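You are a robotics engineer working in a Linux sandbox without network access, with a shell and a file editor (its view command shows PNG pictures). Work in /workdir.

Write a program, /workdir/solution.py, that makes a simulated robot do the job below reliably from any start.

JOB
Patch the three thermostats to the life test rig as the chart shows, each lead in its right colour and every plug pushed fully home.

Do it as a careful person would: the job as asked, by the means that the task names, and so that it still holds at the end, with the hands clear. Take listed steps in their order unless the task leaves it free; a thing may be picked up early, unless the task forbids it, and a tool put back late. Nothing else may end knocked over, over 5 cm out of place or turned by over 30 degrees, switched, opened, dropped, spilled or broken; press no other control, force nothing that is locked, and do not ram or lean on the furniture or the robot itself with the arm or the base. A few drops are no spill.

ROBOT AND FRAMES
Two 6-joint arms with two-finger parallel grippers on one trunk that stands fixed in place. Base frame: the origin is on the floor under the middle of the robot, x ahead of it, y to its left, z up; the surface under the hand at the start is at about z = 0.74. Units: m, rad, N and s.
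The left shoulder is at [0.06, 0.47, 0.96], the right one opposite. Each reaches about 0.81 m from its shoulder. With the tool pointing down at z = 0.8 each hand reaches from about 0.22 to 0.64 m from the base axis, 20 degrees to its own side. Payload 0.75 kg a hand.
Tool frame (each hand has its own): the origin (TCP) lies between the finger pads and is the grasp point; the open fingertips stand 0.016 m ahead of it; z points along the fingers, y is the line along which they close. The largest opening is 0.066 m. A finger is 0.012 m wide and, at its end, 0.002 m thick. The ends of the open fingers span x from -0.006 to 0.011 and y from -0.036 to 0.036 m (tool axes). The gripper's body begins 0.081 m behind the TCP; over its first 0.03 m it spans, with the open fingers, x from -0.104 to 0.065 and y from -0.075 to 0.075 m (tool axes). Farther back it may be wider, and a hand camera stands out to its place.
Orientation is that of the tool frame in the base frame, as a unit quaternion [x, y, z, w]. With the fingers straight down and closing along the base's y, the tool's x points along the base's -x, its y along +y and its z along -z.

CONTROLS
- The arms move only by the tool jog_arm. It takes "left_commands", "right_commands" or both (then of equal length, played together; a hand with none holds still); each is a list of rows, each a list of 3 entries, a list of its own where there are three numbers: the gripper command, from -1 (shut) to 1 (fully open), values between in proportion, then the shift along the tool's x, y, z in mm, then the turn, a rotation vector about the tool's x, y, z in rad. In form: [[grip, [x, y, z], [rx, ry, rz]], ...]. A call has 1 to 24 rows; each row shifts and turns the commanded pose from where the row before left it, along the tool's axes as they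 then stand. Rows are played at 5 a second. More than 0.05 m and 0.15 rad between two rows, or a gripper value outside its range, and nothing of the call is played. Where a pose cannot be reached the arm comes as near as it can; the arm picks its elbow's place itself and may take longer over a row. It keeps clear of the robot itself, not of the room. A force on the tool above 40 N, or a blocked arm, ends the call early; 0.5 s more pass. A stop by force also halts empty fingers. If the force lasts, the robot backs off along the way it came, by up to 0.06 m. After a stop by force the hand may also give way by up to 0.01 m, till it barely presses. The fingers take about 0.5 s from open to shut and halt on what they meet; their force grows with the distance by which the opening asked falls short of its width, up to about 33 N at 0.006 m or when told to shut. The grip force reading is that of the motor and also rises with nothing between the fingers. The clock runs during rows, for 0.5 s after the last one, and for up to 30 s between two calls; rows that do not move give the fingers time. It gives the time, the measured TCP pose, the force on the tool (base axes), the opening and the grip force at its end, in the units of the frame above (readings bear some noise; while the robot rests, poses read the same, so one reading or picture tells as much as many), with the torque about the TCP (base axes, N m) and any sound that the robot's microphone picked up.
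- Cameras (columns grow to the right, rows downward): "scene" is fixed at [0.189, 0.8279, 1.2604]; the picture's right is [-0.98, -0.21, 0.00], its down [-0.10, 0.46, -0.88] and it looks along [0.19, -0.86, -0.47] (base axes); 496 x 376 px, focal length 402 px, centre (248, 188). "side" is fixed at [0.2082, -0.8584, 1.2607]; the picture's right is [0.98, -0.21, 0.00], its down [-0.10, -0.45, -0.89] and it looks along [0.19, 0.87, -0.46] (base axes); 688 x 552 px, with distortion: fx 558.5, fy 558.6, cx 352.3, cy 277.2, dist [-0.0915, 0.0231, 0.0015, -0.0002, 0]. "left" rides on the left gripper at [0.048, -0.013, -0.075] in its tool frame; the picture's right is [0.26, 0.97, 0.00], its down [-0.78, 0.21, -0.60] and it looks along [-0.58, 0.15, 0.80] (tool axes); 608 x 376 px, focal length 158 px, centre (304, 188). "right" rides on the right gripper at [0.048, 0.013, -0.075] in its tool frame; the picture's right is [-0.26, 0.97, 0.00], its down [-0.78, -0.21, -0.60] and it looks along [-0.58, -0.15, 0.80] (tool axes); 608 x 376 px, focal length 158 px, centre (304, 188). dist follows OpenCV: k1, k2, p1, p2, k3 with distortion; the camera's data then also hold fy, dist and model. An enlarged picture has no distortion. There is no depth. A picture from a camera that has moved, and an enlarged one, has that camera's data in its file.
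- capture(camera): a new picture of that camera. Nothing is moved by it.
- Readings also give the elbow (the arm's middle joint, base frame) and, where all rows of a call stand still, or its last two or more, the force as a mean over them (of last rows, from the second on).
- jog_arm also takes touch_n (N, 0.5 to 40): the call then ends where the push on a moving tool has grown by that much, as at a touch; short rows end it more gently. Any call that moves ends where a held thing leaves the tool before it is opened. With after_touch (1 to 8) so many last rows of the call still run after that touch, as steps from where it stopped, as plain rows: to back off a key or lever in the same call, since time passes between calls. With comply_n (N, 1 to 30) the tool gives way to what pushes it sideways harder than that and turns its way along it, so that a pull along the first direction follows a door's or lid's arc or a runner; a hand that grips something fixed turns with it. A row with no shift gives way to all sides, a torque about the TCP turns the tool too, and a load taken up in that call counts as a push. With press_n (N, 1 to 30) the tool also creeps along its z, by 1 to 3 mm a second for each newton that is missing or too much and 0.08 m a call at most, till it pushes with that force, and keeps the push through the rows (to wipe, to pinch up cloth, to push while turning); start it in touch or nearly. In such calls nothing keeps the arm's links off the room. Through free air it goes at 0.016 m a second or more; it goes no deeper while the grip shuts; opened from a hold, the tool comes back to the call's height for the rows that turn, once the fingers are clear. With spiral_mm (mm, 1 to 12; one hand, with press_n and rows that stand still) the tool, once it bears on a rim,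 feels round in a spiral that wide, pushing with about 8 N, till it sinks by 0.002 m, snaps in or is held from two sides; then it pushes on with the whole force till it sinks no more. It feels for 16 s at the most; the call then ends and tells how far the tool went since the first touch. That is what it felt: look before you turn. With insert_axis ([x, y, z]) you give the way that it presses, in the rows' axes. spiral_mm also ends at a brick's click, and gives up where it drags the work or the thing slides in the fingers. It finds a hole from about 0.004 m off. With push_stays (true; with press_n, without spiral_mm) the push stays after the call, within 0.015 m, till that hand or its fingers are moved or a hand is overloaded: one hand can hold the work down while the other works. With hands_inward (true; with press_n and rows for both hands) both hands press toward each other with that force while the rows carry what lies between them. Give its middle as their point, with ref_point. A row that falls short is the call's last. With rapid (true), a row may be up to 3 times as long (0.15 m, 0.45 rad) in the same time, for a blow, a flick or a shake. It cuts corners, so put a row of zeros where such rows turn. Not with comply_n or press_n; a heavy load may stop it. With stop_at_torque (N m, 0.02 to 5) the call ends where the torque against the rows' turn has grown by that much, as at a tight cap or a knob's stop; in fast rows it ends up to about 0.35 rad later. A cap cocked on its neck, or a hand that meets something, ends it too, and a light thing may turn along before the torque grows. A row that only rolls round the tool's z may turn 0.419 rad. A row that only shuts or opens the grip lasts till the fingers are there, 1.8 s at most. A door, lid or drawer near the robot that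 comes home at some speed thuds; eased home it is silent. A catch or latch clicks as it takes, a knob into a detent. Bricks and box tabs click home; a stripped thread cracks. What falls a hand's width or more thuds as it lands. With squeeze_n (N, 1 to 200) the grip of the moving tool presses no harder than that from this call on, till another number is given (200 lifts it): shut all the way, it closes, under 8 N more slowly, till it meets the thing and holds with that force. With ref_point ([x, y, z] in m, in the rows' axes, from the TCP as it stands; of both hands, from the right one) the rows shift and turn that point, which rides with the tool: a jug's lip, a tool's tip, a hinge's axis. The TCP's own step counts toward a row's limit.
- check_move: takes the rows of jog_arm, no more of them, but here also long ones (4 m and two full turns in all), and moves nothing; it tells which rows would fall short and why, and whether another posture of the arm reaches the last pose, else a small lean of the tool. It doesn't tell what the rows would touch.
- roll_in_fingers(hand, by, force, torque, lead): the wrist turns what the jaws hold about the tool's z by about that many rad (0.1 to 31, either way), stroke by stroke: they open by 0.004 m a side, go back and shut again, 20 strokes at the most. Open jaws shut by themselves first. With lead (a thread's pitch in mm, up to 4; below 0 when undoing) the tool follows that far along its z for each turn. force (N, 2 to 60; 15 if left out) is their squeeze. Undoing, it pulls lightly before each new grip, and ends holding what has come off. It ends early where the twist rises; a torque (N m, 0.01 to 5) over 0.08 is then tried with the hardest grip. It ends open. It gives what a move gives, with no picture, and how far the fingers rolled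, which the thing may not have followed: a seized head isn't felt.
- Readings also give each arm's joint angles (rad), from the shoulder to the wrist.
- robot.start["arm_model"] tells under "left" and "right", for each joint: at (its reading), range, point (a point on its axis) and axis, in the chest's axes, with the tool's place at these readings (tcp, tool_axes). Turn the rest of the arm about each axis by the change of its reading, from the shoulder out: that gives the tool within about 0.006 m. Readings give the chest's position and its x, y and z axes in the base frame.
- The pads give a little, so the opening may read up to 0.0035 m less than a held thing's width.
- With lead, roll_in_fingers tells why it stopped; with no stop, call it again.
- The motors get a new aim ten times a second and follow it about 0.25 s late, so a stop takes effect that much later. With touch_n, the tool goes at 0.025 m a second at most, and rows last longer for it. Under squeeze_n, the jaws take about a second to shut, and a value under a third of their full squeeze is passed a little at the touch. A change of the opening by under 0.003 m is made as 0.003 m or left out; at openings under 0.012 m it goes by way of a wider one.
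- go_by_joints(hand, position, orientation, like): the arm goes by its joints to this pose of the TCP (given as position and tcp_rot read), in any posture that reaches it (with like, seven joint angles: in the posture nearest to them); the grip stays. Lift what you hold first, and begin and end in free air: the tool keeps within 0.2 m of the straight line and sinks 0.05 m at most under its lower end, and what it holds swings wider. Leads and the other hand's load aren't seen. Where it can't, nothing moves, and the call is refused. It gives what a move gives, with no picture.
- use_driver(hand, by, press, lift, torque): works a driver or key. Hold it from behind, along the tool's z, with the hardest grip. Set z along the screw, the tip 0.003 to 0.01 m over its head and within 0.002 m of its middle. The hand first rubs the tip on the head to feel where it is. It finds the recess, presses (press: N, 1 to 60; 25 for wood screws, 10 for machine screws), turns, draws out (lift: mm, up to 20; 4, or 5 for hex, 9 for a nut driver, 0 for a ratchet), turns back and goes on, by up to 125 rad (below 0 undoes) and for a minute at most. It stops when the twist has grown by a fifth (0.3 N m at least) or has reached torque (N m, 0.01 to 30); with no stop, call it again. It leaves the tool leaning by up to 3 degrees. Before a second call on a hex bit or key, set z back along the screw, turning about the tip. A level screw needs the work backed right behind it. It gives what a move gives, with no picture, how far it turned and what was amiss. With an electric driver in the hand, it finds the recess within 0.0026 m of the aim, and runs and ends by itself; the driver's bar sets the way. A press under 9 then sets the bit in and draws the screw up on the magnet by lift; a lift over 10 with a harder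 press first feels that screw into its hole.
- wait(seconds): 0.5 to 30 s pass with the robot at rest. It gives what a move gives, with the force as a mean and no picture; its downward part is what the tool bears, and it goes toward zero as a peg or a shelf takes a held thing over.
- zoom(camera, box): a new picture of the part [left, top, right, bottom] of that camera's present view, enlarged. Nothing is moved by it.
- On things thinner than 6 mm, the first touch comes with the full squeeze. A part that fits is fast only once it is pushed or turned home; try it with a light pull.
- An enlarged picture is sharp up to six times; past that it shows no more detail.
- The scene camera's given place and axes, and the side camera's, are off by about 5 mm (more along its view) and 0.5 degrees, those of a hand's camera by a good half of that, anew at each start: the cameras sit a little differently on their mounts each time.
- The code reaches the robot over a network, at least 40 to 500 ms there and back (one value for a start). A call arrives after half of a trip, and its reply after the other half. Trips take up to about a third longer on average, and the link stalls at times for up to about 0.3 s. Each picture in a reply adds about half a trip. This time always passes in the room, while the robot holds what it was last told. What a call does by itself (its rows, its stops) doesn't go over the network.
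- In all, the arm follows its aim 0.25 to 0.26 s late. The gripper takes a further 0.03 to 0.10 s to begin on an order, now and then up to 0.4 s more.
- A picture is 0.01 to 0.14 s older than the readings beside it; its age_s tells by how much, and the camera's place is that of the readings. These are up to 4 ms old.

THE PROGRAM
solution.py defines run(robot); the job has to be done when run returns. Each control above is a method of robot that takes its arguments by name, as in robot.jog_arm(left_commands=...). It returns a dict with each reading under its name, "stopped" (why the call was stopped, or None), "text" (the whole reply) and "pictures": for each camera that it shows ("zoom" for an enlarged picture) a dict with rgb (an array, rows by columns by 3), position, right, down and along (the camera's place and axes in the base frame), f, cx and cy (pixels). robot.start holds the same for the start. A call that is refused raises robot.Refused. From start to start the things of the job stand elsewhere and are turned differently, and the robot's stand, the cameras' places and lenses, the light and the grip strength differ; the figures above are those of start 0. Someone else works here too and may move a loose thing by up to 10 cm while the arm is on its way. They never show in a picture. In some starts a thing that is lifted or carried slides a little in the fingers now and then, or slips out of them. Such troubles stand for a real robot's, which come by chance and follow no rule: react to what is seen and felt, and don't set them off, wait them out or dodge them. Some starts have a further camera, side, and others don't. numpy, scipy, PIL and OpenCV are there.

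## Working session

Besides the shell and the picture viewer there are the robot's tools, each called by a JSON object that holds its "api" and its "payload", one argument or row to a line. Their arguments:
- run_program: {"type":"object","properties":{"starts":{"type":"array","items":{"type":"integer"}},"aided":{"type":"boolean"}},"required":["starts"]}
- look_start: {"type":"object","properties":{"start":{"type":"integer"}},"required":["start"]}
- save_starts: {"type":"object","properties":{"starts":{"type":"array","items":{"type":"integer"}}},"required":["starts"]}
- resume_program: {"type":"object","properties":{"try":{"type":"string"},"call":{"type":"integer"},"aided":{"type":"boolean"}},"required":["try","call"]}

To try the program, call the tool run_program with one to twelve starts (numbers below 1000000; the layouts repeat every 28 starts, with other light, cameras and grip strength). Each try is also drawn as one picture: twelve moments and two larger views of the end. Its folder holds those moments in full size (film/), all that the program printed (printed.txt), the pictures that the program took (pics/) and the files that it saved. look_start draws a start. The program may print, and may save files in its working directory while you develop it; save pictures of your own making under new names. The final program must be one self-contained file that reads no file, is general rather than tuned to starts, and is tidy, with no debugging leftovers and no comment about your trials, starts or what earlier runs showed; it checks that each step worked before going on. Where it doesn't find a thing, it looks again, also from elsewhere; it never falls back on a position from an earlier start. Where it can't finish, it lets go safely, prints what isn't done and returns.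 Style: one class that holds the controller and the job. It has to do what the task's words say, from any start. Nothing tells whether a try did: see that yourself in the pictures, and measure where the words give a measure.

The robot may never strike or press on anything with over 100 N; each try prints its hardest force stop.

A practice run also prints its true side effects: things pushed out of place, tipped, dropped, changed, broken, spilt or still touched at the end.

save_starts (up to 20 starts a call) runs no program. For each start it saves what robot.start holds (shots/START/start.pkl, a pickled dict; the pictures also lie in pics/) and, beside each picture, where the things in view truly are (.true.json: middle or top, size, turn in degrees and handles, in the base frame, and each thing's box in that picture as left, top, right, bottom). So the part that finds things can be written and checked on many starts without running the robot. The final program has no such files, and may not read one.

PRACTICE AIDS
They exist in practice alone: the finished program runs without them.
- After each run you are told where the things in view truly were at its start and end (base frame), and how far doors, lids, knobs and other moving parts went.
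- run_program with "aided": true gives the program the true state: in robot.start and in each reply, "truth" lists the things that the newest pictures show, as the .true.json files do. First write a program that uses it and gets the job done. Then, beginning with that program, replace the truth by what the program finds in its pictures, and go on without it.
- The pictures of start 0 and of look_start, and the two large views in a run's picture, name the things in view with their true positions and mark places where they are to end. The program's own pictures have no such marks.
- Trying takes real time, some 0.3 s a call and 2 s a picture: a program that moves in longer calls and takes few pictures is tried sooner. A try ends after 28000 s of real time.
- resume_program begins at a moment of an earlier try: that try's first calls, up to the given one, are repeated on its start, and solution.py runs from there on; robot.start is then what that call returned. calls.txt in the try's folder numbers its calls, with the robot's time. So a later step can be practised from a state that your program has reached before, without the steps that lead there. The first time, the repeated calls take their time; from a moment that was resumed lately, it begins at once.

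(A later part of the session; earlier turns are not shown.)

```bash
cd /workdir && ls && cat build.sh && wc -l src/*.py solution.py && cat src/a_head.py
```

```text
build.sh
e.py
lib0.py
pics
runs
shots
solution.py
src
start0
tmp
vis.py
#!/bin/bash
cd /workdir; cat src/a_head.py src/a2_table.py src/b_core.py src/c_job.py src/dev.py src/z_dev.py $1 > solution.py; python3 -c "import solution"
   121 src/a2_table.py
   252 src/a_head.py
   308 src/b_core.py
   359 src/c_job.py
    35 src/dev.py
    17 src/x1.py
    14 src/x2.py
    71 src/x3.py
    74 src/x4.py
    24 src/x5.py
    42 src/z_dev.py
  1117 solution.py
  2434 total
"""Patch three thermostats to the life test rig, using the hand cameras."""
from types import SimpleNamespace as Record

import cv2
import numpy as np
from scipy.optimize import least_squares
from scipy.spatial.transform import Rotation

HANDS = ("left", "right")
SIDE = {"left": 1, "right": -1}
COLOURS = ("red", "blue", "yellow")
EX, EY, EZ = np.eye(3)

# The rig: along its front, each station has tabs 1, 2, 3, then LIVE, LOAD, COUNT.
SOCKET_NAMES = ("tab 1", "tab 2", "tab 3", "LIVE", "LOAD", "COUNT")
RING_KINDS = ("white",) * 3 + COLOURS
SOCKET_OFFSETS = np.array([0.25 * station + step - 0.344 for station in range(3)
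                           for step in (0, 0.036, 0.072, 0.116, 0.152, 0.188)])
SOCKET_HEIGHT = 0.036
# The patch chart: for each station, the rig terminals of tabs 1, 2 and 3. A lead has its terminal's colour.
CHART = (("LIVE", "LOAD", "COUNT"), ("LIVE", "COUNT", "LOAD"), ("LOAD", "LIVE", "COUNT"))
RING_RADIUS = 0.009
BENCH_Z = 0.74

# A plug's frame has its origin where the pin leaves the body, and x along the pin.
PIN_LENGTH = 0.016
BODY_LENGTH = 0.030
PLUG_REAR = 0.038
HALF_WIDTH = 0.006
CABLE_LENGTH = 0.30
UNPAIRED_COST = 10.0
LYING_Z = BENCH_Z + HALF_WIDTH
LYING_SPREAD = (0.004, 0.004, 0.001, 0.05, 0.04, 0.2)

JOINTS = [0, 1, 3, 4, 5, 6]
FULL_OPENING = 0.066
FINGER_END = 0.016
# Seen from the hand camera, the fingers begin this far forward of the tool's axis.
FINGER_SLOPE = 0.40


def rot(vector):
    """Rotation matrices of one or many rotation vectors."""
    return Rotation.from_rotvec(vector).as_matrix()


def rotvec(matrix):
    return Rotation.from_matrix(matrix).as_rotvec()


def norm(vector):
    return np.linalg.norm(vector, axis=-1)


def tool_axes(yaw=0.0, pitch=0.0, roll=0.0):
    """Tool axes with the fingers down, pitched forward, rolled and turned (degrees)."""
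    yaw, pitch, roll = np.radians([yaw, pitch, roll])
    return rot(yaw * EZ) @ rot(roll * EX) @ rot(-pitch * EY) @ np.diag([-1.0, 1.0, -1.0])


def heading(plug):
    """The direction of a plug's pin on the bench (degrees)."""
    return np.degrees(np.arctan2(plug.axes[1, 0], plug.axes[0, 0]))


def project(view, points):
    local = (np.asarray(points) - view.origin) @ view.axes
    return local[..., :2] / np.maximum(local[..., 2:], 1e-3) * view.f + view.centre


def sight_lines(view, pixels):
    """Directions of pixels in the camera's own axes."""
    flat = (np.asarray(pixels, float) - view.centre) / view.f
    return np.concatenate([flat, np.ones(flat.shape[:-1] + (1,))], -1)


def on_plane(view, pixels, point, normal):
    rays = sight_lines(view, pixels) @ view.axes.T
    return view.origin + rays * ((point - view.origin) @ normal / (rays @ normal))[..., None]


def sample(image, pixels):
    """Image values at an array of pixel positions; zero outside the image."""
    grid = pixels.reshape(-1, pixels.shape[-2], 2).astype(np.float32)
    values = cv2.remap(image, grid[..., 0], grid[..., 1], cv2.INTER_LINEAR)
    return values.reshape(pixels.shape[:-1] + image.shape[2:])


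def in_picture(view, pixels, margin=1.0):
    rows, columns = view.image.shape[:2]
    return ((pixels >= margin) & (pixels <= [columns - 1 - margin, rows - 1 - margin])).all(-1)


def tint(rgb, colour):
    """How purely pixels show a lead colour, whatever their brightness: 0 to 1."""
    r, g, b = rgb[..., 0], rgb[..., 1], rgb[..., 2]
    if colour == "red":
        other = np.maximum(g, b)
        value = (r - other) / (r + other + 12) / 0.6
    elif colour == "blue":
        value = (b - r) / (b + r + 12) / 0.6
    else:
        value = np.minimum((g - b) / (g + b + 12) / 0.7, (r - 0.6 * g) / (r + g + 12) / 0.18)
    return np.clip(value, 0, 1)


def plug_parts():
    """Corner points of a plug's three convex parts: body, boot and pin."""
    def octagon(x, half):
        return [(x, a * p, b * q) for a in (1, -1) for b in (1, -1)
                for p, q in ((half, half - 1.5), (half - 1.5, half))]

    def circle(x, radius):
        return [(x, radius * np.cos(t), radius * np.sin(t)) for t in np.arange(24) * np.pi / 12]

    body = octagon(0, 4.3) + octagon(-1.7, 6) + octagon(-28.3, 6) + octagon(-30, 4.3)
    boot = circle(-30, 4) + circle(-36.5, 4) + circle(-38, 2.5)
    pin = circle(0, 1.8) + circle(14.9, 1.8) + circle(15.5, 1.2)
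    return [np.array(part) / 1000 for part in (body, boot, pin)]


PLUG_PARTS = plug_parts()


def plug_outline(view, origin, axes, spacing=3.0):
    """Points on a plug's silhouette (plug frame), their picture normals, and which are pin."""
    pixels = [project(view, part @ axes.T + origin).astype(np.float32) for part in PLUG_PARTS]
    hulls = [cv2.convexHull(part, returnPoints=False)[:, 0] for part in pixels]
    points, normals, is_pin = [], [], []
    for k, (part, flat, hull) in enumerate(zip(PLUG_PARTS, pixels, hulls)):
        ahead = np.roll(hull, -1)
        sides = flat[ahead] - flat[hull]
        ends = np.r_[0, np.cumsum(norm(sides))]
        for along in np.arange(spacing / 2, min(ends[-1], 2000), spacing):
            side = np.searchsorted(ends, along) - 1
            length = ends[side + 1] - ends[side]
            t = (along - ends[side]) / length
            pixel = flat[hull[side]] + t * sides[side]
            normal = sides[side, ::-1] * [1, -1] / length
            normal *= np.sign((pixel - flat.mean(0)) @ normal)
            outside = tuple(map(float, pixel + normal))
            if all(cv2.pointPolygonTest(pixels[o][hulls[o]], outside, True) < -1
                   for o in range(3) if o != k):
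                points.append(part[hull[side]] * (1 - t) + part[ahead[side]] * t)
                normals.append(normal)
                is_pin.append(k == 2)
    return np.array(points), np.array(normals), np.array(is_pin, bool)


def plug_edges(view, pixels, normals, is_pin, colour, reach):
    """Distance along each normal to the plug's edge in the picture, and where one was found."""
    steps = np.arange(-reach - 3, reach + 3.01, 0.5)
    lines = pixels[:, None] + normals[:, None] * steps[None, :, None]
    rgb = sample(view.image, lines)
    coloured = tint(rgb, colour)
    steel = np.minimum(rgb[..., 0], 1.2 * rgb[..., 2]) * (1 - coloured)
    steel /= max(np.percentile(steel[is_pin], 85) if is_pin.any() else 0, 20)
    inside = np.where(is_pin[:, None], steel, coloured)
    drop = inside[:, :-8] - inside[:, 8:]
    contrast = norm(np.sqrt(rgb[:, 2:-6] + 4) - np.sqrt(rgb[:, 6:-2] + 4))
    steps = steps[4:-4]
    best = (drop * contrast * np.exp(-0.5 * (steps / reach) ** 2)).argmax(1)
    near = np.abs(np.arange(len(steps)) - best[:, None]) <= 3
    weight = norm(rgb[:, 3:-5] - rgb[:, 5:-3]) ** 2 * near + 1e-9
    found = (in_picture(view, lines).all(1) & (drop[np.arange(len(best)), best] > 0.25)
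             & (best > 0) & (best < len(steps) - 1))
    return weight @ steps / weight.sum(1), found


def fit_plug(view, origin, axes, colour, spread, reaches=(8, 5, 3, 3)):
    """Fit a plug's pose to its outline. spread: prior shift and turn along the plug's axes."""
    def pose(x):
        return origin + axes @ x[:3], axes @ rot(x[3:])

    def misses(x):
        at, turned = pose(x)
        return ((project(view, points @ turned.T + at) - edges) * normals).sum(1)

    x, prior = np.zeros(6), np.asarray(spread, float) ** -2
    for reach in reaches:
        at, turned = pose(x)
        points, normals, is_pin = plug_outline(view, at, turned)
        if len(points) < 15:
            return None
        pixels = project(view, points @ turned.T + at)
        shift, found = plug_edges(view, pixels, normals, is_pin, colour, reach)
        edges = pixels + normals * shift[:, None]
        if found.sum() < 12:
            return None
        for _ in range(3):
            miss = misses(x)
            slope = np.array([misses(x + step) - miss for step in np.eye(6) * 1e-5]).T / 1e-5
            weight = found * np.where(is_pin, 0.4, 1) / (1 + (4 * miss / reach) ** 2) * (3 / reach) ** 2
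            x -= np.linalg.solve(slope.T @ (slope * weight[:, None]) + np.diag(prior),
                                 slope.T @ (weight * miss) + prior * x)
    close = found & (np.abs(misses(x)) < 1.3)
    at, turned = pose(x)
    return Record(colour=colour, origin=at, axes=turned, socket=None, body_share=close[~is_pin].mean(),
                  pin_share=close[is_pin].mean() if is_pin.any() else 0.0)


def fit_ring(view, centre, axes, slack=1.0):
    """Fit the rim of a socket's ring near centre, in the plane of axes' y and z."""
    angles = np.arange(72) * np.pi / 36
    cos, sin = np.cos(angles), np.sin(angles)
    spokes = cos[:, None] * axes[:, 1] + sin[:, None] * axes[:, 2]
    basis = np.c_[np.ones(72), cos, sin, np.cos(2 * angles), np.sin(2 * angles)]
    prior = np.array([0.002 * slack, 0.01, 0.01, 0.0005 * slack, 0.0005 * slack]) ** -2.0
    radii = np.arange(0.0045, 0.0135, 0.0001)
    for tolerance in (0.0008, 0.0004, 0.0002):
        lines = project(view, centre + spokes[:, None] * radii[None, :, None])
        rgb = sample(view.image, lines)
        inner = rgb[:, 3:15].mean(1)
        paint = np.median(inner[norm(inner) >= np.percentile(norm(inner), 55)], 0)
        step = norm(rgb[:, 6:] - rgb[:, :-6])
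        likeness = norm(np.sqrt(rgb + 4) - np.sqrt(paint + 4))
        score = step * (np.roll(likeness, 5, 1)[:, :-6] < 2.5) * (likeness[:, 6:] > likeness[:, :-6])
        score[:, :8] = 0
        best = score.argmax(1)
        weight = step ** 2 * (np.abs(np.arange(step.shape[1]) - best[:, None]) <= 6) + 1e-9
        rim = weight @ radii[3:-3] / weight.sum(1) - RING_RADIUS
        found = (score.max(1) > 12) & in_picture(view, lines[np.arange(72), best + 6])
        if found.sum() < 14:
            return None
        x = np.zeros(5)
        for scale in (0.002, 0.001, tolerance, tolerance, tolerance):
            weight = found / (1 + ((rim - basis @ x) / scale) ** 2) ** 2 / 0.0003 ** 2
            x = np.linalg.solve(basis.T @ (basis * weight[:, None]) + np.diag(prior), basis.T @ (weight * rim))
        centre = centre + axes[:, 1:] @ x[1:3]
    close = found & (np.abs(rim - basis @ x) < 0.0003)
    purity = {colour: tint(paint, colour) for colour in COLOURS}
    kind = max(purity, key=purity.get)
    if purity[kind] < 0.55:
        kind = "white" if paint.min() > 0.45 * paint.max() else None
    return Record(centre=centre, radius=RING_RADIUS + x[0], kind=kind, share=close.mean(),
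                  lopsided=norm(basis[close, 1:3].mean(0)) if close.any() else 1.0)


def find_rings(view, point, axes):
    """All whole socket rings that a view shows near the rig's front plane."""
    cell = 0.0007
    across = np.arange(-0.32, 0.32, cell) + (view.origin - point) @ axes[:, 1]
    up = np.arange(-0.08, 0.06, cell)
    grid = point + across[None, :, None] * axes[:, 1] + up[:, None, None] * axes[:, 2]
    bright = np.log(sample(view.image, project(view, grid)).max(2) + 12)
    circle = np.zeros((17, 17), np.uint8)
    cv2.circle(circle, (8, 8), 8, 1)
    score = cv2.erode(bright, circle) - cv2.blur(bright, (3, 3))
    peaks = np.argwhere((score > 0.35) & (score == cv2.dilate(score, np.ones((15, 15)))))
    rings = [fit_ring(view, grid[row, column], axes) for row, column in peaks[:60]]
    return [ring for ring in rings
            if ring and ring.kind and ring.share > 0.7 and abs(ring.radius / RING_RADIUS - 1) < 0.3]
```

```bash
cd /workdir && cat src/a2_table.py src/b_core.py
```

```text
def top_view(views, low, high, cell):
    """Views from one viewpoint, merged into one that looks straight down on the bench."""
    origin = np.mean([view.origin for view in views], 0)
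    xs, ys = np.arange(low[0], high[0], cell), np.arange(low[1], high[1], cell)
    grid = np.stack(np.meshgrid(xs, ys, [LYING_Z], indexing="ij"), -1)[:, :, 0]
    total, weights = np.zeros(grid.shape, np.float32), np.zeros(grid.shape[:2], np.float32)
    for view in views:
        pixels = project(view, grid)
        size = np.array(view.image.shape[1::-1])
        weight = np.clip(np.minimum(pixels - 1, size - 2 - pixels).min(-1), 0, 60) ** 2
        if len(views) > 1:
            rays = (grid - view.origin) @ view.axes @ view.arm.mount_axes.T
            weight *= np.clip((rays[..., 0] / np.abs(rays[..., 2]) + FINGER_SLOPE) / 0.1, 0, 1) ** 2
        total += sample(view.image, pixels) * weight[..., None]
        weights += weight
    return Record(image=total / np.maximum(weights, 1e-6)[..., None], seen=weights > 0, origin=origin, cell=cell,
                  axes=np.array([EY, EX, -EZ]).T, f=(origin[2] - LYING_Z) / cell,
                  centre=(origin[1::-1] - [ys[0], xs[0]]) / cell)


def plug_guesses(top, colour):
    """Middles and headings of the patches in a top view that are shaped like a plug's body."""
    cell = 0.0015
    shrink = top.cell / cell
    patch = cv2.resize((tint(top.image, colour) > 0.45).astype(np.float32), None, fx=shrink, fy=shrink,
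                       interpolation=cv2.INTER_AREA)
    x, y = np.mgrid[-18:19, -18:19] * cell
    angles, scores = np.arange(18) * np.pi / 18, []
    for angle in angles:
        along = np.abs(x * np.cos(angle) + y * np.sin(angle))
        across = np.abs(y * np.cos(angle) - x * np.sin(angle))
        body = (along < BODY_LENGTH / 2) & (across < HALF_WIDTH)
        around = (along < BODY_LENGTH / 2 + 0.006) & (across < HALF_WIDTH + 0.006) & ~body
        scores.append(cv2.filter2D(patch, -1, body / body.sum() - 0.5 * around / around.sum()))
    best, which = np.max(scores, 0), np.argmax(scores, 0)
    peaks = np.argwhere((best > 0.55) & (best == cv2.dilate(best, np.ones((7, 7)))))
    return [(on_plane(top, (peak[::-1] + 0.5) / shrink - 0.5, LYING_Z * EZ, EZ), angles[which[tuple(peak)]])
            for peak in peaks[np.argsort(-best[tuple(peaks.T)])][:30]]


def find_plugs(top, colour, view=None):
    """The plugs of one colour that lie on the bench, best fit first."""
    fits = []
    for middle, angle in plug_guesses(top, colour):
        for axes in rot(np.outer([angle, angle + np.pi], EZ)):
            fit = fit_plug(view or top, middle + axes[:, 0] * (BODY_LENGTH / 2 + 0.001), axes, colour, LYING_SPREAD)
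            if fit and fit.body_share > 0.4:
                fits.append(fit)
    plugs = []
    for fit in sorted(fits, key=lambda fit: -fit.body_share - 0.5 * fit.pin_share):
        if all(norm(body_middle(fit) - body_middle(other)) > 0.0105 for other in plugs):
            plugs.append(fit)
    return plugs


def body_middle(plug):
    return plug.origin - plug.axes[:, 0] * BODY_LENGTH / 2


def plug_box(origin, axes, pad):
    """Corners of a box round a plug."""
    return np.array([[x, y, z] for x in (PIN_LENGTH + pad, -PLUG_REAR - pad)
                     for y in (-HALF_WIDTH - pad, HALF_WIDTH + pad) for z in (-HALF_WIDTH, HALF_WIDTH)]) @ axes.T + origin


def follow_cable(top, roughness, start, ends):
    """The cost of the best smooth path, one lead long, from a plug's rear to each other plug's."""
    def rear(plug):
        at, behind = project(top, plug.origin - np.outer([PLUG_REAR, PLUG_REAR + 0.005], plug.axes[:, 0])) @ [1, 1j]
        return at * top.cell, (behind - at) / abs(behind - at)

    step, turns = 0.004, np.linspace(-0.4, 0.4, 9)
    place, course = (np.array([value]) for value in rear(start))
    cost, best, goals = np.zeros(1), np.full(len(ends), np.inf), [rear(end) for end in ends]
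    for length in np.arange(step, CABLE_LENGTH + 0.09, step):
        course = (course[:, None] * np.exp(1j * turns)).ravel()
        place = np.repeat(place, len(turns)) + step * course
        pixels = np.c_[place.real, place.imag] / top.cell
        cost = (cost[:, None] + 2.5 * turns ** 2).ravel() + 1 - sample(1 - roughness, pixels[None])[0]
        order = np.argsort(cost)
        cells = np.round(np.c_[place.real / 0.002, place.imag / 0.002, np.angle(course) / 0.2]) @ [1e6, 1e2, 1]
        keep = order[np.sort(np.unique(cells[order], return_index=True)[1])[:900]]
        place, course, cost = place[keep], course[keep], cost[keep]
        for k, (end, (at, outward)) in enumerate(zip(ends, goals)):
            raised = (start.socket is not None) + (end.socket is not None)
            stretch = (length - CABLE_LENGTH - 0.015 * raised) / (0.015 + 0.012 * raised)
            total = cost + np.abs((place - at) / 0.004) ** 2 + 2 * np.abs(course + outward) ** 2 + stretch ** 2
            best[k] = min(best[k], total.min())
    return best


def pair_plugs(top, colour, plugs):
    """Trace the cables of one colour, and give each plug its mate where there is one."""
    masks = {c: cv2.GaussianBlur((tint(top.image, c) > 0.4).astype(np.float32), (0, 0), 0.001 / top.cell)
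             for c in COLOURS}
    hidden = np.clip(sum(masks[c] for c in COLOURS if c != colour) + ~top.seen, 0, 1)
    roughness = (np.clip(1 - 1.15 * masks[colour], 0, 1) * (1 - 0.7 * hidden)).astype(np.float32)
    costs = np.array([follow_cable(top, roughness, plug, plugs) for plug in plugs]).reshape(len(plugs), len(plugs))
    costs = np.minimum(costs, costs.T)

    def pairings(rest):
        if not rest:
            yield 0.0, []
            return
        for cost, pairs in pairings(rest[1:]):
            yield cost + UNPAIRED_COST, pairs
        for other in rest[1:]:
            if costs[rest[0], other] < 2 * UNPAIRED_COST:
                for cost, pairs in pairings([k for k in rest[1:] if k != other]):
                    yield cost + costs[rest[0], other], pairs + [(rest[0], other)]

    ranked = sorted(pairings(list(range(len(plugs)))))
    for plug in plugs:
        plug.mate, plug.margin = None, 0.0
    for a, b in ranked[0][1]:
        margin = next(cost for cost, pairs in ranked if (a, b) not in pairs) - ranked[0][0]
        plugs[a].mate, plugs[b].mate = plugs[b], plugs[a]
        plugs[a].margin = plugs[b].margin = margin
    return costs  #DBG


class Trouble(Exception):
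    """A step did not work out."""


class Patcher:
    """Arm control, self-calibration and the patching job."""

    # Half width of each joint's friction band (rad).
    PLAY = np.array([0.0060, 0.0105, 0.0075, 0.0025, 0.0020, 0.0040])
    STIFFNESS = np.array([80.0, 140.0, 150.0, 60.0, 60.0, 30.0])
    # Expected size of an arm's errors: joint offsets, sag, camera shift, camera turn.
    ERROR_SPREAD = np.r_[0.03, 0.015, 0.025, 0.07, 0.035, 0.06, 1e-6, [0.08] * 5, [0.003] * 3, [0.005] * 3]
    RIG_GUESS = np.array([0.54, 0.0, BENCH_Z + SOCKET_HEIGHT, 0.0])
    RIG_SPREAD = np.array([0.2, 0.2, 0.002, 0.05])

    def __init__(self, robot):
        self.robot = robot
        self.reading = robot.start
        self.arms = {hand: self.describe_arm(hand) for hand in HANDS}
        self.rig = self.RIG_GUESS.copy()
        self.ring_sightings = []
        self.seated = {}
        self.connections = [
            Record(station=station, colour=RING_KINDS[SOCKET_NAMES.index(terminal)],
                   sockets=(6 * station + tab, 6 * station + SOCKET_NAMES.index(terminal)))
            for station, terminals in enumerate(CHART) for tab, terminal in enumerate(terminals)]

    # ------------------------------------------------------------------ arm model

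    def describe_arm(self, hand):
        start = self.robot.start
        model, picture = start["arm_model"][hand], start["pictures"][hand]
        tcp = np.array(start[hand + "_position"])
        tool = rot(rotvec(np.array(model["tool_axes"]).T))
        joint_axes = np.array(model["axis"])[JOINTS]
        camera = rot(rotvec(np.array([picture[key] for key in ("right", "down", "along")]).T))
        zero = np.array(model["at"])[JOINTS]
        return Record(
            hand=hand, zero=zero, limits=np.array(model["range"])[JOINTS], tcp=tcp, tool=tool,
            joint_axes=joint_axes / norm(joint_axes)[:, None],
            joint_points=np.array(model["point"])[JOINTS] + tcp - model["tcp"],
            mount=(picture["position"] - tcp) @ tool, mount_axes=tool.T @ camera, picture=picture,
            errors=np.zeros(len(self.ERROR_SPREAD)), q=zero.copy(), lead=np.zeros(6),
            grip=1.0, parked=False, held=None, jaw_middle=None, touches=[])

    @staticmethod
    def chain(arm, q):
        """Tool pose, joint axes and joint points for one or many sets of joint angles."""
        turn, shift = np.eye(3), np.zeros(q.shape[:-1] + (3,))
        axes, points = [], []
        for j, (axis, point) in enumerate(zip(arm.joint_axes, arm.joint_points)):
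            points.append(turn @ point + shift)
            turn = turn @ rot((q[..., j, None] - arm.zero[j]) * axis)
            shift = points[-1] - turn @ point
            axes.append(turn @ axis)
        return turn @ arm.tcp + shift, turn @ arm.tool, np.stack(axes, -2), np.stack(points, -2)

    def true_chain(self, arm, q, errors=None):
        """Like chain, with the joints' offsets and their sag under the hand's weight."""
        errors = arm.errors if errors is None else errors
        tcp, tool, axes, points = self.chain(arm, q)
        weight_at = (tcp - 0.09 * tool[..., 2])[..., None, :]
        load = (np.cross(weight_at - points, -EZ) * axes).sum(-1)
        return self.chain(arm, q + errors[:6] + errors[6:12] * load)

    def camera_pose(self, arm, q, errors=None):
        errors = arm.errors if errors is None else errors
        tcp, tool = self.true_chain(arm, q, errors)[:2]
        return tcp + tool @ (arm.mount + errors[12:15]), tool @ arm.mount_axes @ rot(errors[15:])

    def solve(self, arm, tcp, tool, q, true=True):
        """Joint angles near q for a tool pose, or None."""
        q = np.array(q, float)
        for _ in range(40):
            at, turned, axes, points = (self.true_chain if true else self.chain)(arm, q)
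            miss = np.r_[tcp - at, 0.2 * rotvec(tool @ turned.T)]
            if norm(miss) < 2e-5:
                break
            slope = np.vstack([np.cross(axes, at - points).T, 0.2 * axes.T])
            step = np.linalg.solve(slope.T @ slope + 2e-5 * np.eye(6), slope.T @ miss)
            q = np.clip(q + step * min(1, 0.35 / np.abs(step).max()), *arm.limits.T)
        return q if norm(miss) < 0.001 else None

    def joints_at(self, arm, tcp, tool, rough):
        """Joint angles that go with a pose reading, finer than the joints' own readings."""
        q = self.solve(arm, tcp, tool, rough, true=False)
        return rough if q is None or np.abs(q - rough).max() > 0.05 else q

    def pose(self, arm):
        return self.true_chain(arm, arm.q)[:2]

    def reach(self, arm, tcp, tool):
        """Joint angles for a tool pose in the arm's usual posture, or None."""
        offset = tcp - arm.joint_points[0]
        waist = np.arctan2(offset[1], offset[0]) * arm.joint_axes[0, 2]
        yaw = np.arctan2(-tool[0, 1], tool[1, 1])
        twist = arm.zero[5] - arm.zero[0] + waist + yaw * arm.joint_axes[5, 2]
        return self.solve(arm, tcp, tool, [waist, 0.6, 1.4, 0.0, 0.8, (twist + np.pi) % (2 * np.pi) - np.pi])

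    def comfort(self, arm, tcp, tool):
        """1 for a pose well away from joint limits and singular postures, below 0 for a bad one."""
        q = self.reach(arm, tcp, tool)
        if q is None:
            return -5.0
        return min((q[4] - 0.25) / 0.25, (arm.limits[1, 1] - 0.02 - q[1]) / 0.12, (q[2] - 0.45) / 0.3,
                   (2.85 - abs(q[5])) / 0.3, (1.9 - abs(q[3])) / 0.5, 1.0)

    # ------------------------------------------------------------------ motion

    def jog(self, arm, rows, aim=None):
        """Play rows, and keep track of how far each joint's command leads the joint."""
        aim = arm.q + arm.lead if aim is None else aim
        self.reading = reading = self.robot.jog_arm(**{arm.hand + "_commands": rows})
        arm.q = self.joints_at(arm, np.array(reading[arm.hand + "_position"]),
                               Rotation.from_quat(reading[arm.hand + "_tcp_rot"]).as_matrix(),
                               np.array(reading[arm.hand + "_joint angles"])[JOINTS])
        arm.lead = np.zeros(6) if "now the measured one" in reading["text"] else aim - arm.q
        arm.parked = False
        return reading

    def rows_through(self, arm, aims, step, rest):
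        """Rows that lead the commanded pose in straight lines through these joint angles."""
        rows = []
        at, turned = self.chain(arm, arm.q + arm.lead)[:2]
        for aim in aims:
            tcp, tool = self.chain(arm, aim)[:2]
            turn = rotvec(turned.T @ tool)
            count = int(max(norm(tcp - at) / step, norm(turn) / 0.12)) + 1
            for k in range(count):
                shift = (tcp - at) @ turned @ rot(turn * k / count) / count
                rows.append([arm.grip, (1000 * shift).tolist(), (turn / count).tolist()])
            at, turned = tcp, tool
        return rows + [[arm.grip, [0, 0, 0], [0, 0, 0]]] * rest

    def move(self, arm, *poses, step=0.03, rest=1):
        """Go through true tool poses in free air, allowing for the joints' friction."""
        aims = [arm.q]
        for tcp, tool in poses:
            goal = self.reach(arm, tcp, tool)
            if goal is None:
                raise Trouble(f"the {arm.hand} arm cannot reach {np.round(tcp, 3)}")
            aims.append(goal)
        travel, before = aims[-1] - aims[-2], arm.q
        moving = np.abs(travel) > 0.0015
        aims[-1] = aims[-1] + np.where(moving, np.sign(travel) * self.PLAY, arm.lead * (len(poses) == 1))
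        rows = self.rows_through(arm, aims[1:], step, rest)
        for first in range(0, len(rows), 24):
            stopped = self.jog(arm, rows[first:first + 24], aims[-1])["stopped"]
            if stopped:
                arm.lead = np.clip(arm.lead, -self.PLAY, self.PLAY)
                raise Trouble(stopped)
        miss = norm(self.pose(arm)[0] - poses[-1][0])
        if miss < 0.012:
            slid = (np.abs(arm.q - before) > 0.004) & (np.abs(travel) > 0.004)
            arm.lead = np.where(slid, np.sign(travel) * self.PLAY, np.clip(arm.lead, -self.PLAY, self.PLAY))
        return miss

    def steer(self, arm, goal, load=0.0, step=0.006):
        """A short move by joints that may end in touch; joints that are not to move keep their command."""
        travel = goal - arm.q
        aim = goal + np.where(np.abs(travel) > 0.0005, np.sign(travel) * self.PLAY, arm.lead) + load
        return self.jog(arm, self.rows_through(arm, [aim], step, rest=2), aim)

    def fine_goal(self, arm, point, target, tool, weights, wrist_only=False):
        """Joint angles that bring a point of the tool to a nearby target.

        The large joints stick and jump on very short steps, so those are left to the wrist.
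        """
        tcp, turned, axes, points = self.true_chain(arm, arm.q)
        at = tcp + turned @ point
        weights = np.r_[weights, 0.02, 0.02, 0.02]
        slope = np.vstack([np.cross(axes, at - points).T, axes.T]) * weights[:, None]
        miss = np.r_[target - at, rotvec(tool @ turned.T)] * weights
        free = np.array([not wrist_only] * 3 + [True] * 3)
        for _ in range(3):
            travel = np.linalg.solve((slope * free).T @ (slope * free) + 1e-4 * np.eye(6), (slope * free).T @ miss)
            free[:3] &= np.abs(travel[:3]) > 0.004
        return arm.q + travel * free

    def set_opening(self, arm, opening):
        arm.grip = 2 * opening / FULL_OPENING - 1
        return self.jog(arm, [[arm.grip, [0, 0, 0], [0, 0, 0]]])[arm.hand + "_opening"]

    # ------------------------------------------------------------------ pictures

    def aim_view(self, view):
        view.origin, view.axes = self.camera_pose(view.arm, view.q)
        return view

    def blind_view(self, arm, q=None):
        """The geometry of the hand camera's whole picture, without taking it."""
        picture = arm.picture
        return self.aim_view(Record(arm=arm, q=arm.q if q is None else q, f=picture["f"], image=picture["rgb"],
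                                    centre=np.array([picture["cx"], picture["cy"]]) - 0.5))

    def look(self, arm, points, margin=4):
        """An enlarged picture from the hand camera that takes in these points."""
        whole = self.blind_view(arm)
        size = np.array(whole.image.shape[1::-1])
        pixels = np.clip(project(whole, points), 0, size)
        low, high = pixels.min(0) - margin, pixels.max(0) + margin
        half = size / 2 * np.clip(((high - low) / size).max(), 1 / 6.3, 1)
        middle = np.clip((low + high) / 2, half, size - half)
        box = np.round(np.r_[middle - half, middle + half]).astype(int).tolist()
        picture = self.robot.zoom(camera=arm.hand, box=box)["pictures"]["zoom"]
        tool = rot(rotvec(np.array([picture[key] for key in ("right", "down", "along")]).T)) @ arm.mount_axes.T
        arm.q = self.joints_at(arm, picture["position"] - tool @ arm.mount, tool, arm.q)
        return self.aim_view(Record(
            arm=arm, q=arm.q, f=picture["f"], centre=np.array([picture["cx"], picture["cy"]]) - 0.5,
            image=cv2.GaussianBlur(picture["rgb"].astype(np.float32), (0, 0), 0.8)))

    # ------------------------------------------------------------------ the rig

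    def rig_axes(self):
        return rot(self.rig[3] * EZ)

    def sockets(self, rig=None):
        rig = self.rig if rig is None else rig
        return rig[:3] - SOCKET_OFFSETS[:, None] * rot(rig[3] * EZ)[:, 1]

    def note_ring(self, view, index, ring):
        line = sight_lines(view, project(view, ring.centre))
        self.ring_sightings.append(Record(hand=view.arm.hand, q=view.q, index=index, line=line / norm(line)))

    def calibrate(self, scales=(0.001,)):
        """Fit the rig's place and both arms' errors to all sightings of sockets."""
        count = len(self.ERROR_SPREAD)
        spread = np.r_[self.RIG_SPREAD, self.ERROR_SPREAD, self.ERROR_SPREAD]
        guess = np.r_[self.RIG_GUESS, np.zeros(2 * count)]
        groups = []
        for k, hand in enumerate(HANDS):
            seen = [s for s in self.ring_sightings if s.hand == hand]
            if seen:
                postures, which = np.unique([s.q for s in seen], axis=0, return_inverse=True)
                groups.append((self.arms[hand], slice(4 + k * count, 4 + (k + 1) * count), postures,
                               which.ravel(), [s.index for s in seen], np.array([s.line for s in seen])))

        def misses(x):
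            values, parts = guess + x * spread, []
            for arm, part, postures, which, indices, lines in groups:
                origins, axes = self.camera_pose(arm, postures, values[part])
                local = np.einsum("ni,nij->nj", self.sockets(values[:4])[indices] - origins[which], axes[which])
                parts.append(local - lines * norm(local)[:, None])
            return np.vstack(parts)

        def residuals(x, scale):
            miss = misses(x)
            return np.r_[(miss / (1 + (norm(miss)[:, None] / scale) ** 2) ** 0.4).ravel() / 0.0004, x]

        x = (np.r_[self.rig, self.arms["left"].errors, self.arms["right"].errors] - guess) / spread
        for scale in scales:
            x = least_squares(residuals, x, args=(scale,), max_nfev=12).x
        values = guess + x * spread
        self.rig = values[:4]
        self.arms["left"].errors, self.arms["right"].errors = values[4:].reshape(2, count)
        return np.median(norm(misses(x)))

    def name_rings(self, views, gate, coloured_only=False):
        """Match the rings in these views with the rig's sockets."""
        self.ring_sightings = []
        for view in views:
            self.aim_view(view)
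            for ring in find_rings(view, self.rig[:3], self.rig_axes()):
                if coloured_only and (ring.kind == "white" or abs(ring.centre[1] - view.origin[1]) > 0.19):
                    continue
                distances = norm(self.sockets() - ring.centre)
                distances[np.array(RING_KINDS * 3) != ring.kind] = np.inf
                if distances.min() < gate:
                    self.note_ring(view, distances.argmin(), ring)

    def park(self, arm):
        tcp, tool = self.pose(arm)
        self.move(arm, (np.r_[min(tcp[0], 0.42), tcp[1], max(tcp[2], 0.90)], tool),
                  (np.array([0.36, 0.38 * SIDE[arm.hand], 0.96]), tool_axes()), step=0.045)
        arm.parked = True

    def use(self, hand):
        """The arm of this hand, with the other one out of its way."""
        for other in self.arms.values():
            if other.hand != hand and not other.parked:
                self.park(other)
        return self.arms[hand]

    def survey_rig(self):
        """Look at the sockets from several postures, to find the rig and calibrate both arms."""
        views = []
        self.park(self.arms["right"])
        for hand, arm in self.arms.items():
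            side = SIDE[hand]
            for x, y, z, yaw, pitch, roll in ((0.42, 0.30, 0.90, 0, 30, 0), (0.42, 0.14, 0.90, 15, 35, 0),
                                              (0.41, 0.00, 0.88, -15, 35, 0), (0.42, 0.02, 0.83, 0, 20, 25),
                                              (0.42, 0.14, 0.81, 30, 15, 0), (0.42, 0.20, 0.81, -30, 15, 0),
                                              (0.42, 0.30, 0.81, 0, 15, 0)):
                self.move(arm, (np.array([x, side * y, z]), tool_axes(side * yaw, pitch, -side * roll)), step=0.04, rest=2)
                origin = self.blind_view(arm).origin
                ahead = origin[1] + side * np.tan(np.radians(yaw)) * (self.rig[0] - origin[0])
                for middle in (-0.12, 0.12) if pitch > 25 else (0,):
                    views.append(self.look(arm, [[self.rig[0], ahead + middle + dy, self.rig[2] + dz]
                                                 for dy in (-0.13, 0.13) for dz in (-0.04, 0.04)]))
            self.park(arm)
        self.name_rings(views, 0.12, coloured_only=True)
        self.calibrate((0.03, 0.005))
        for gate in (0.012, 0.005):
            self.name_rings(views, gate)
            miss = self.calibrate((0.004, 0.001))
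        return miss
```

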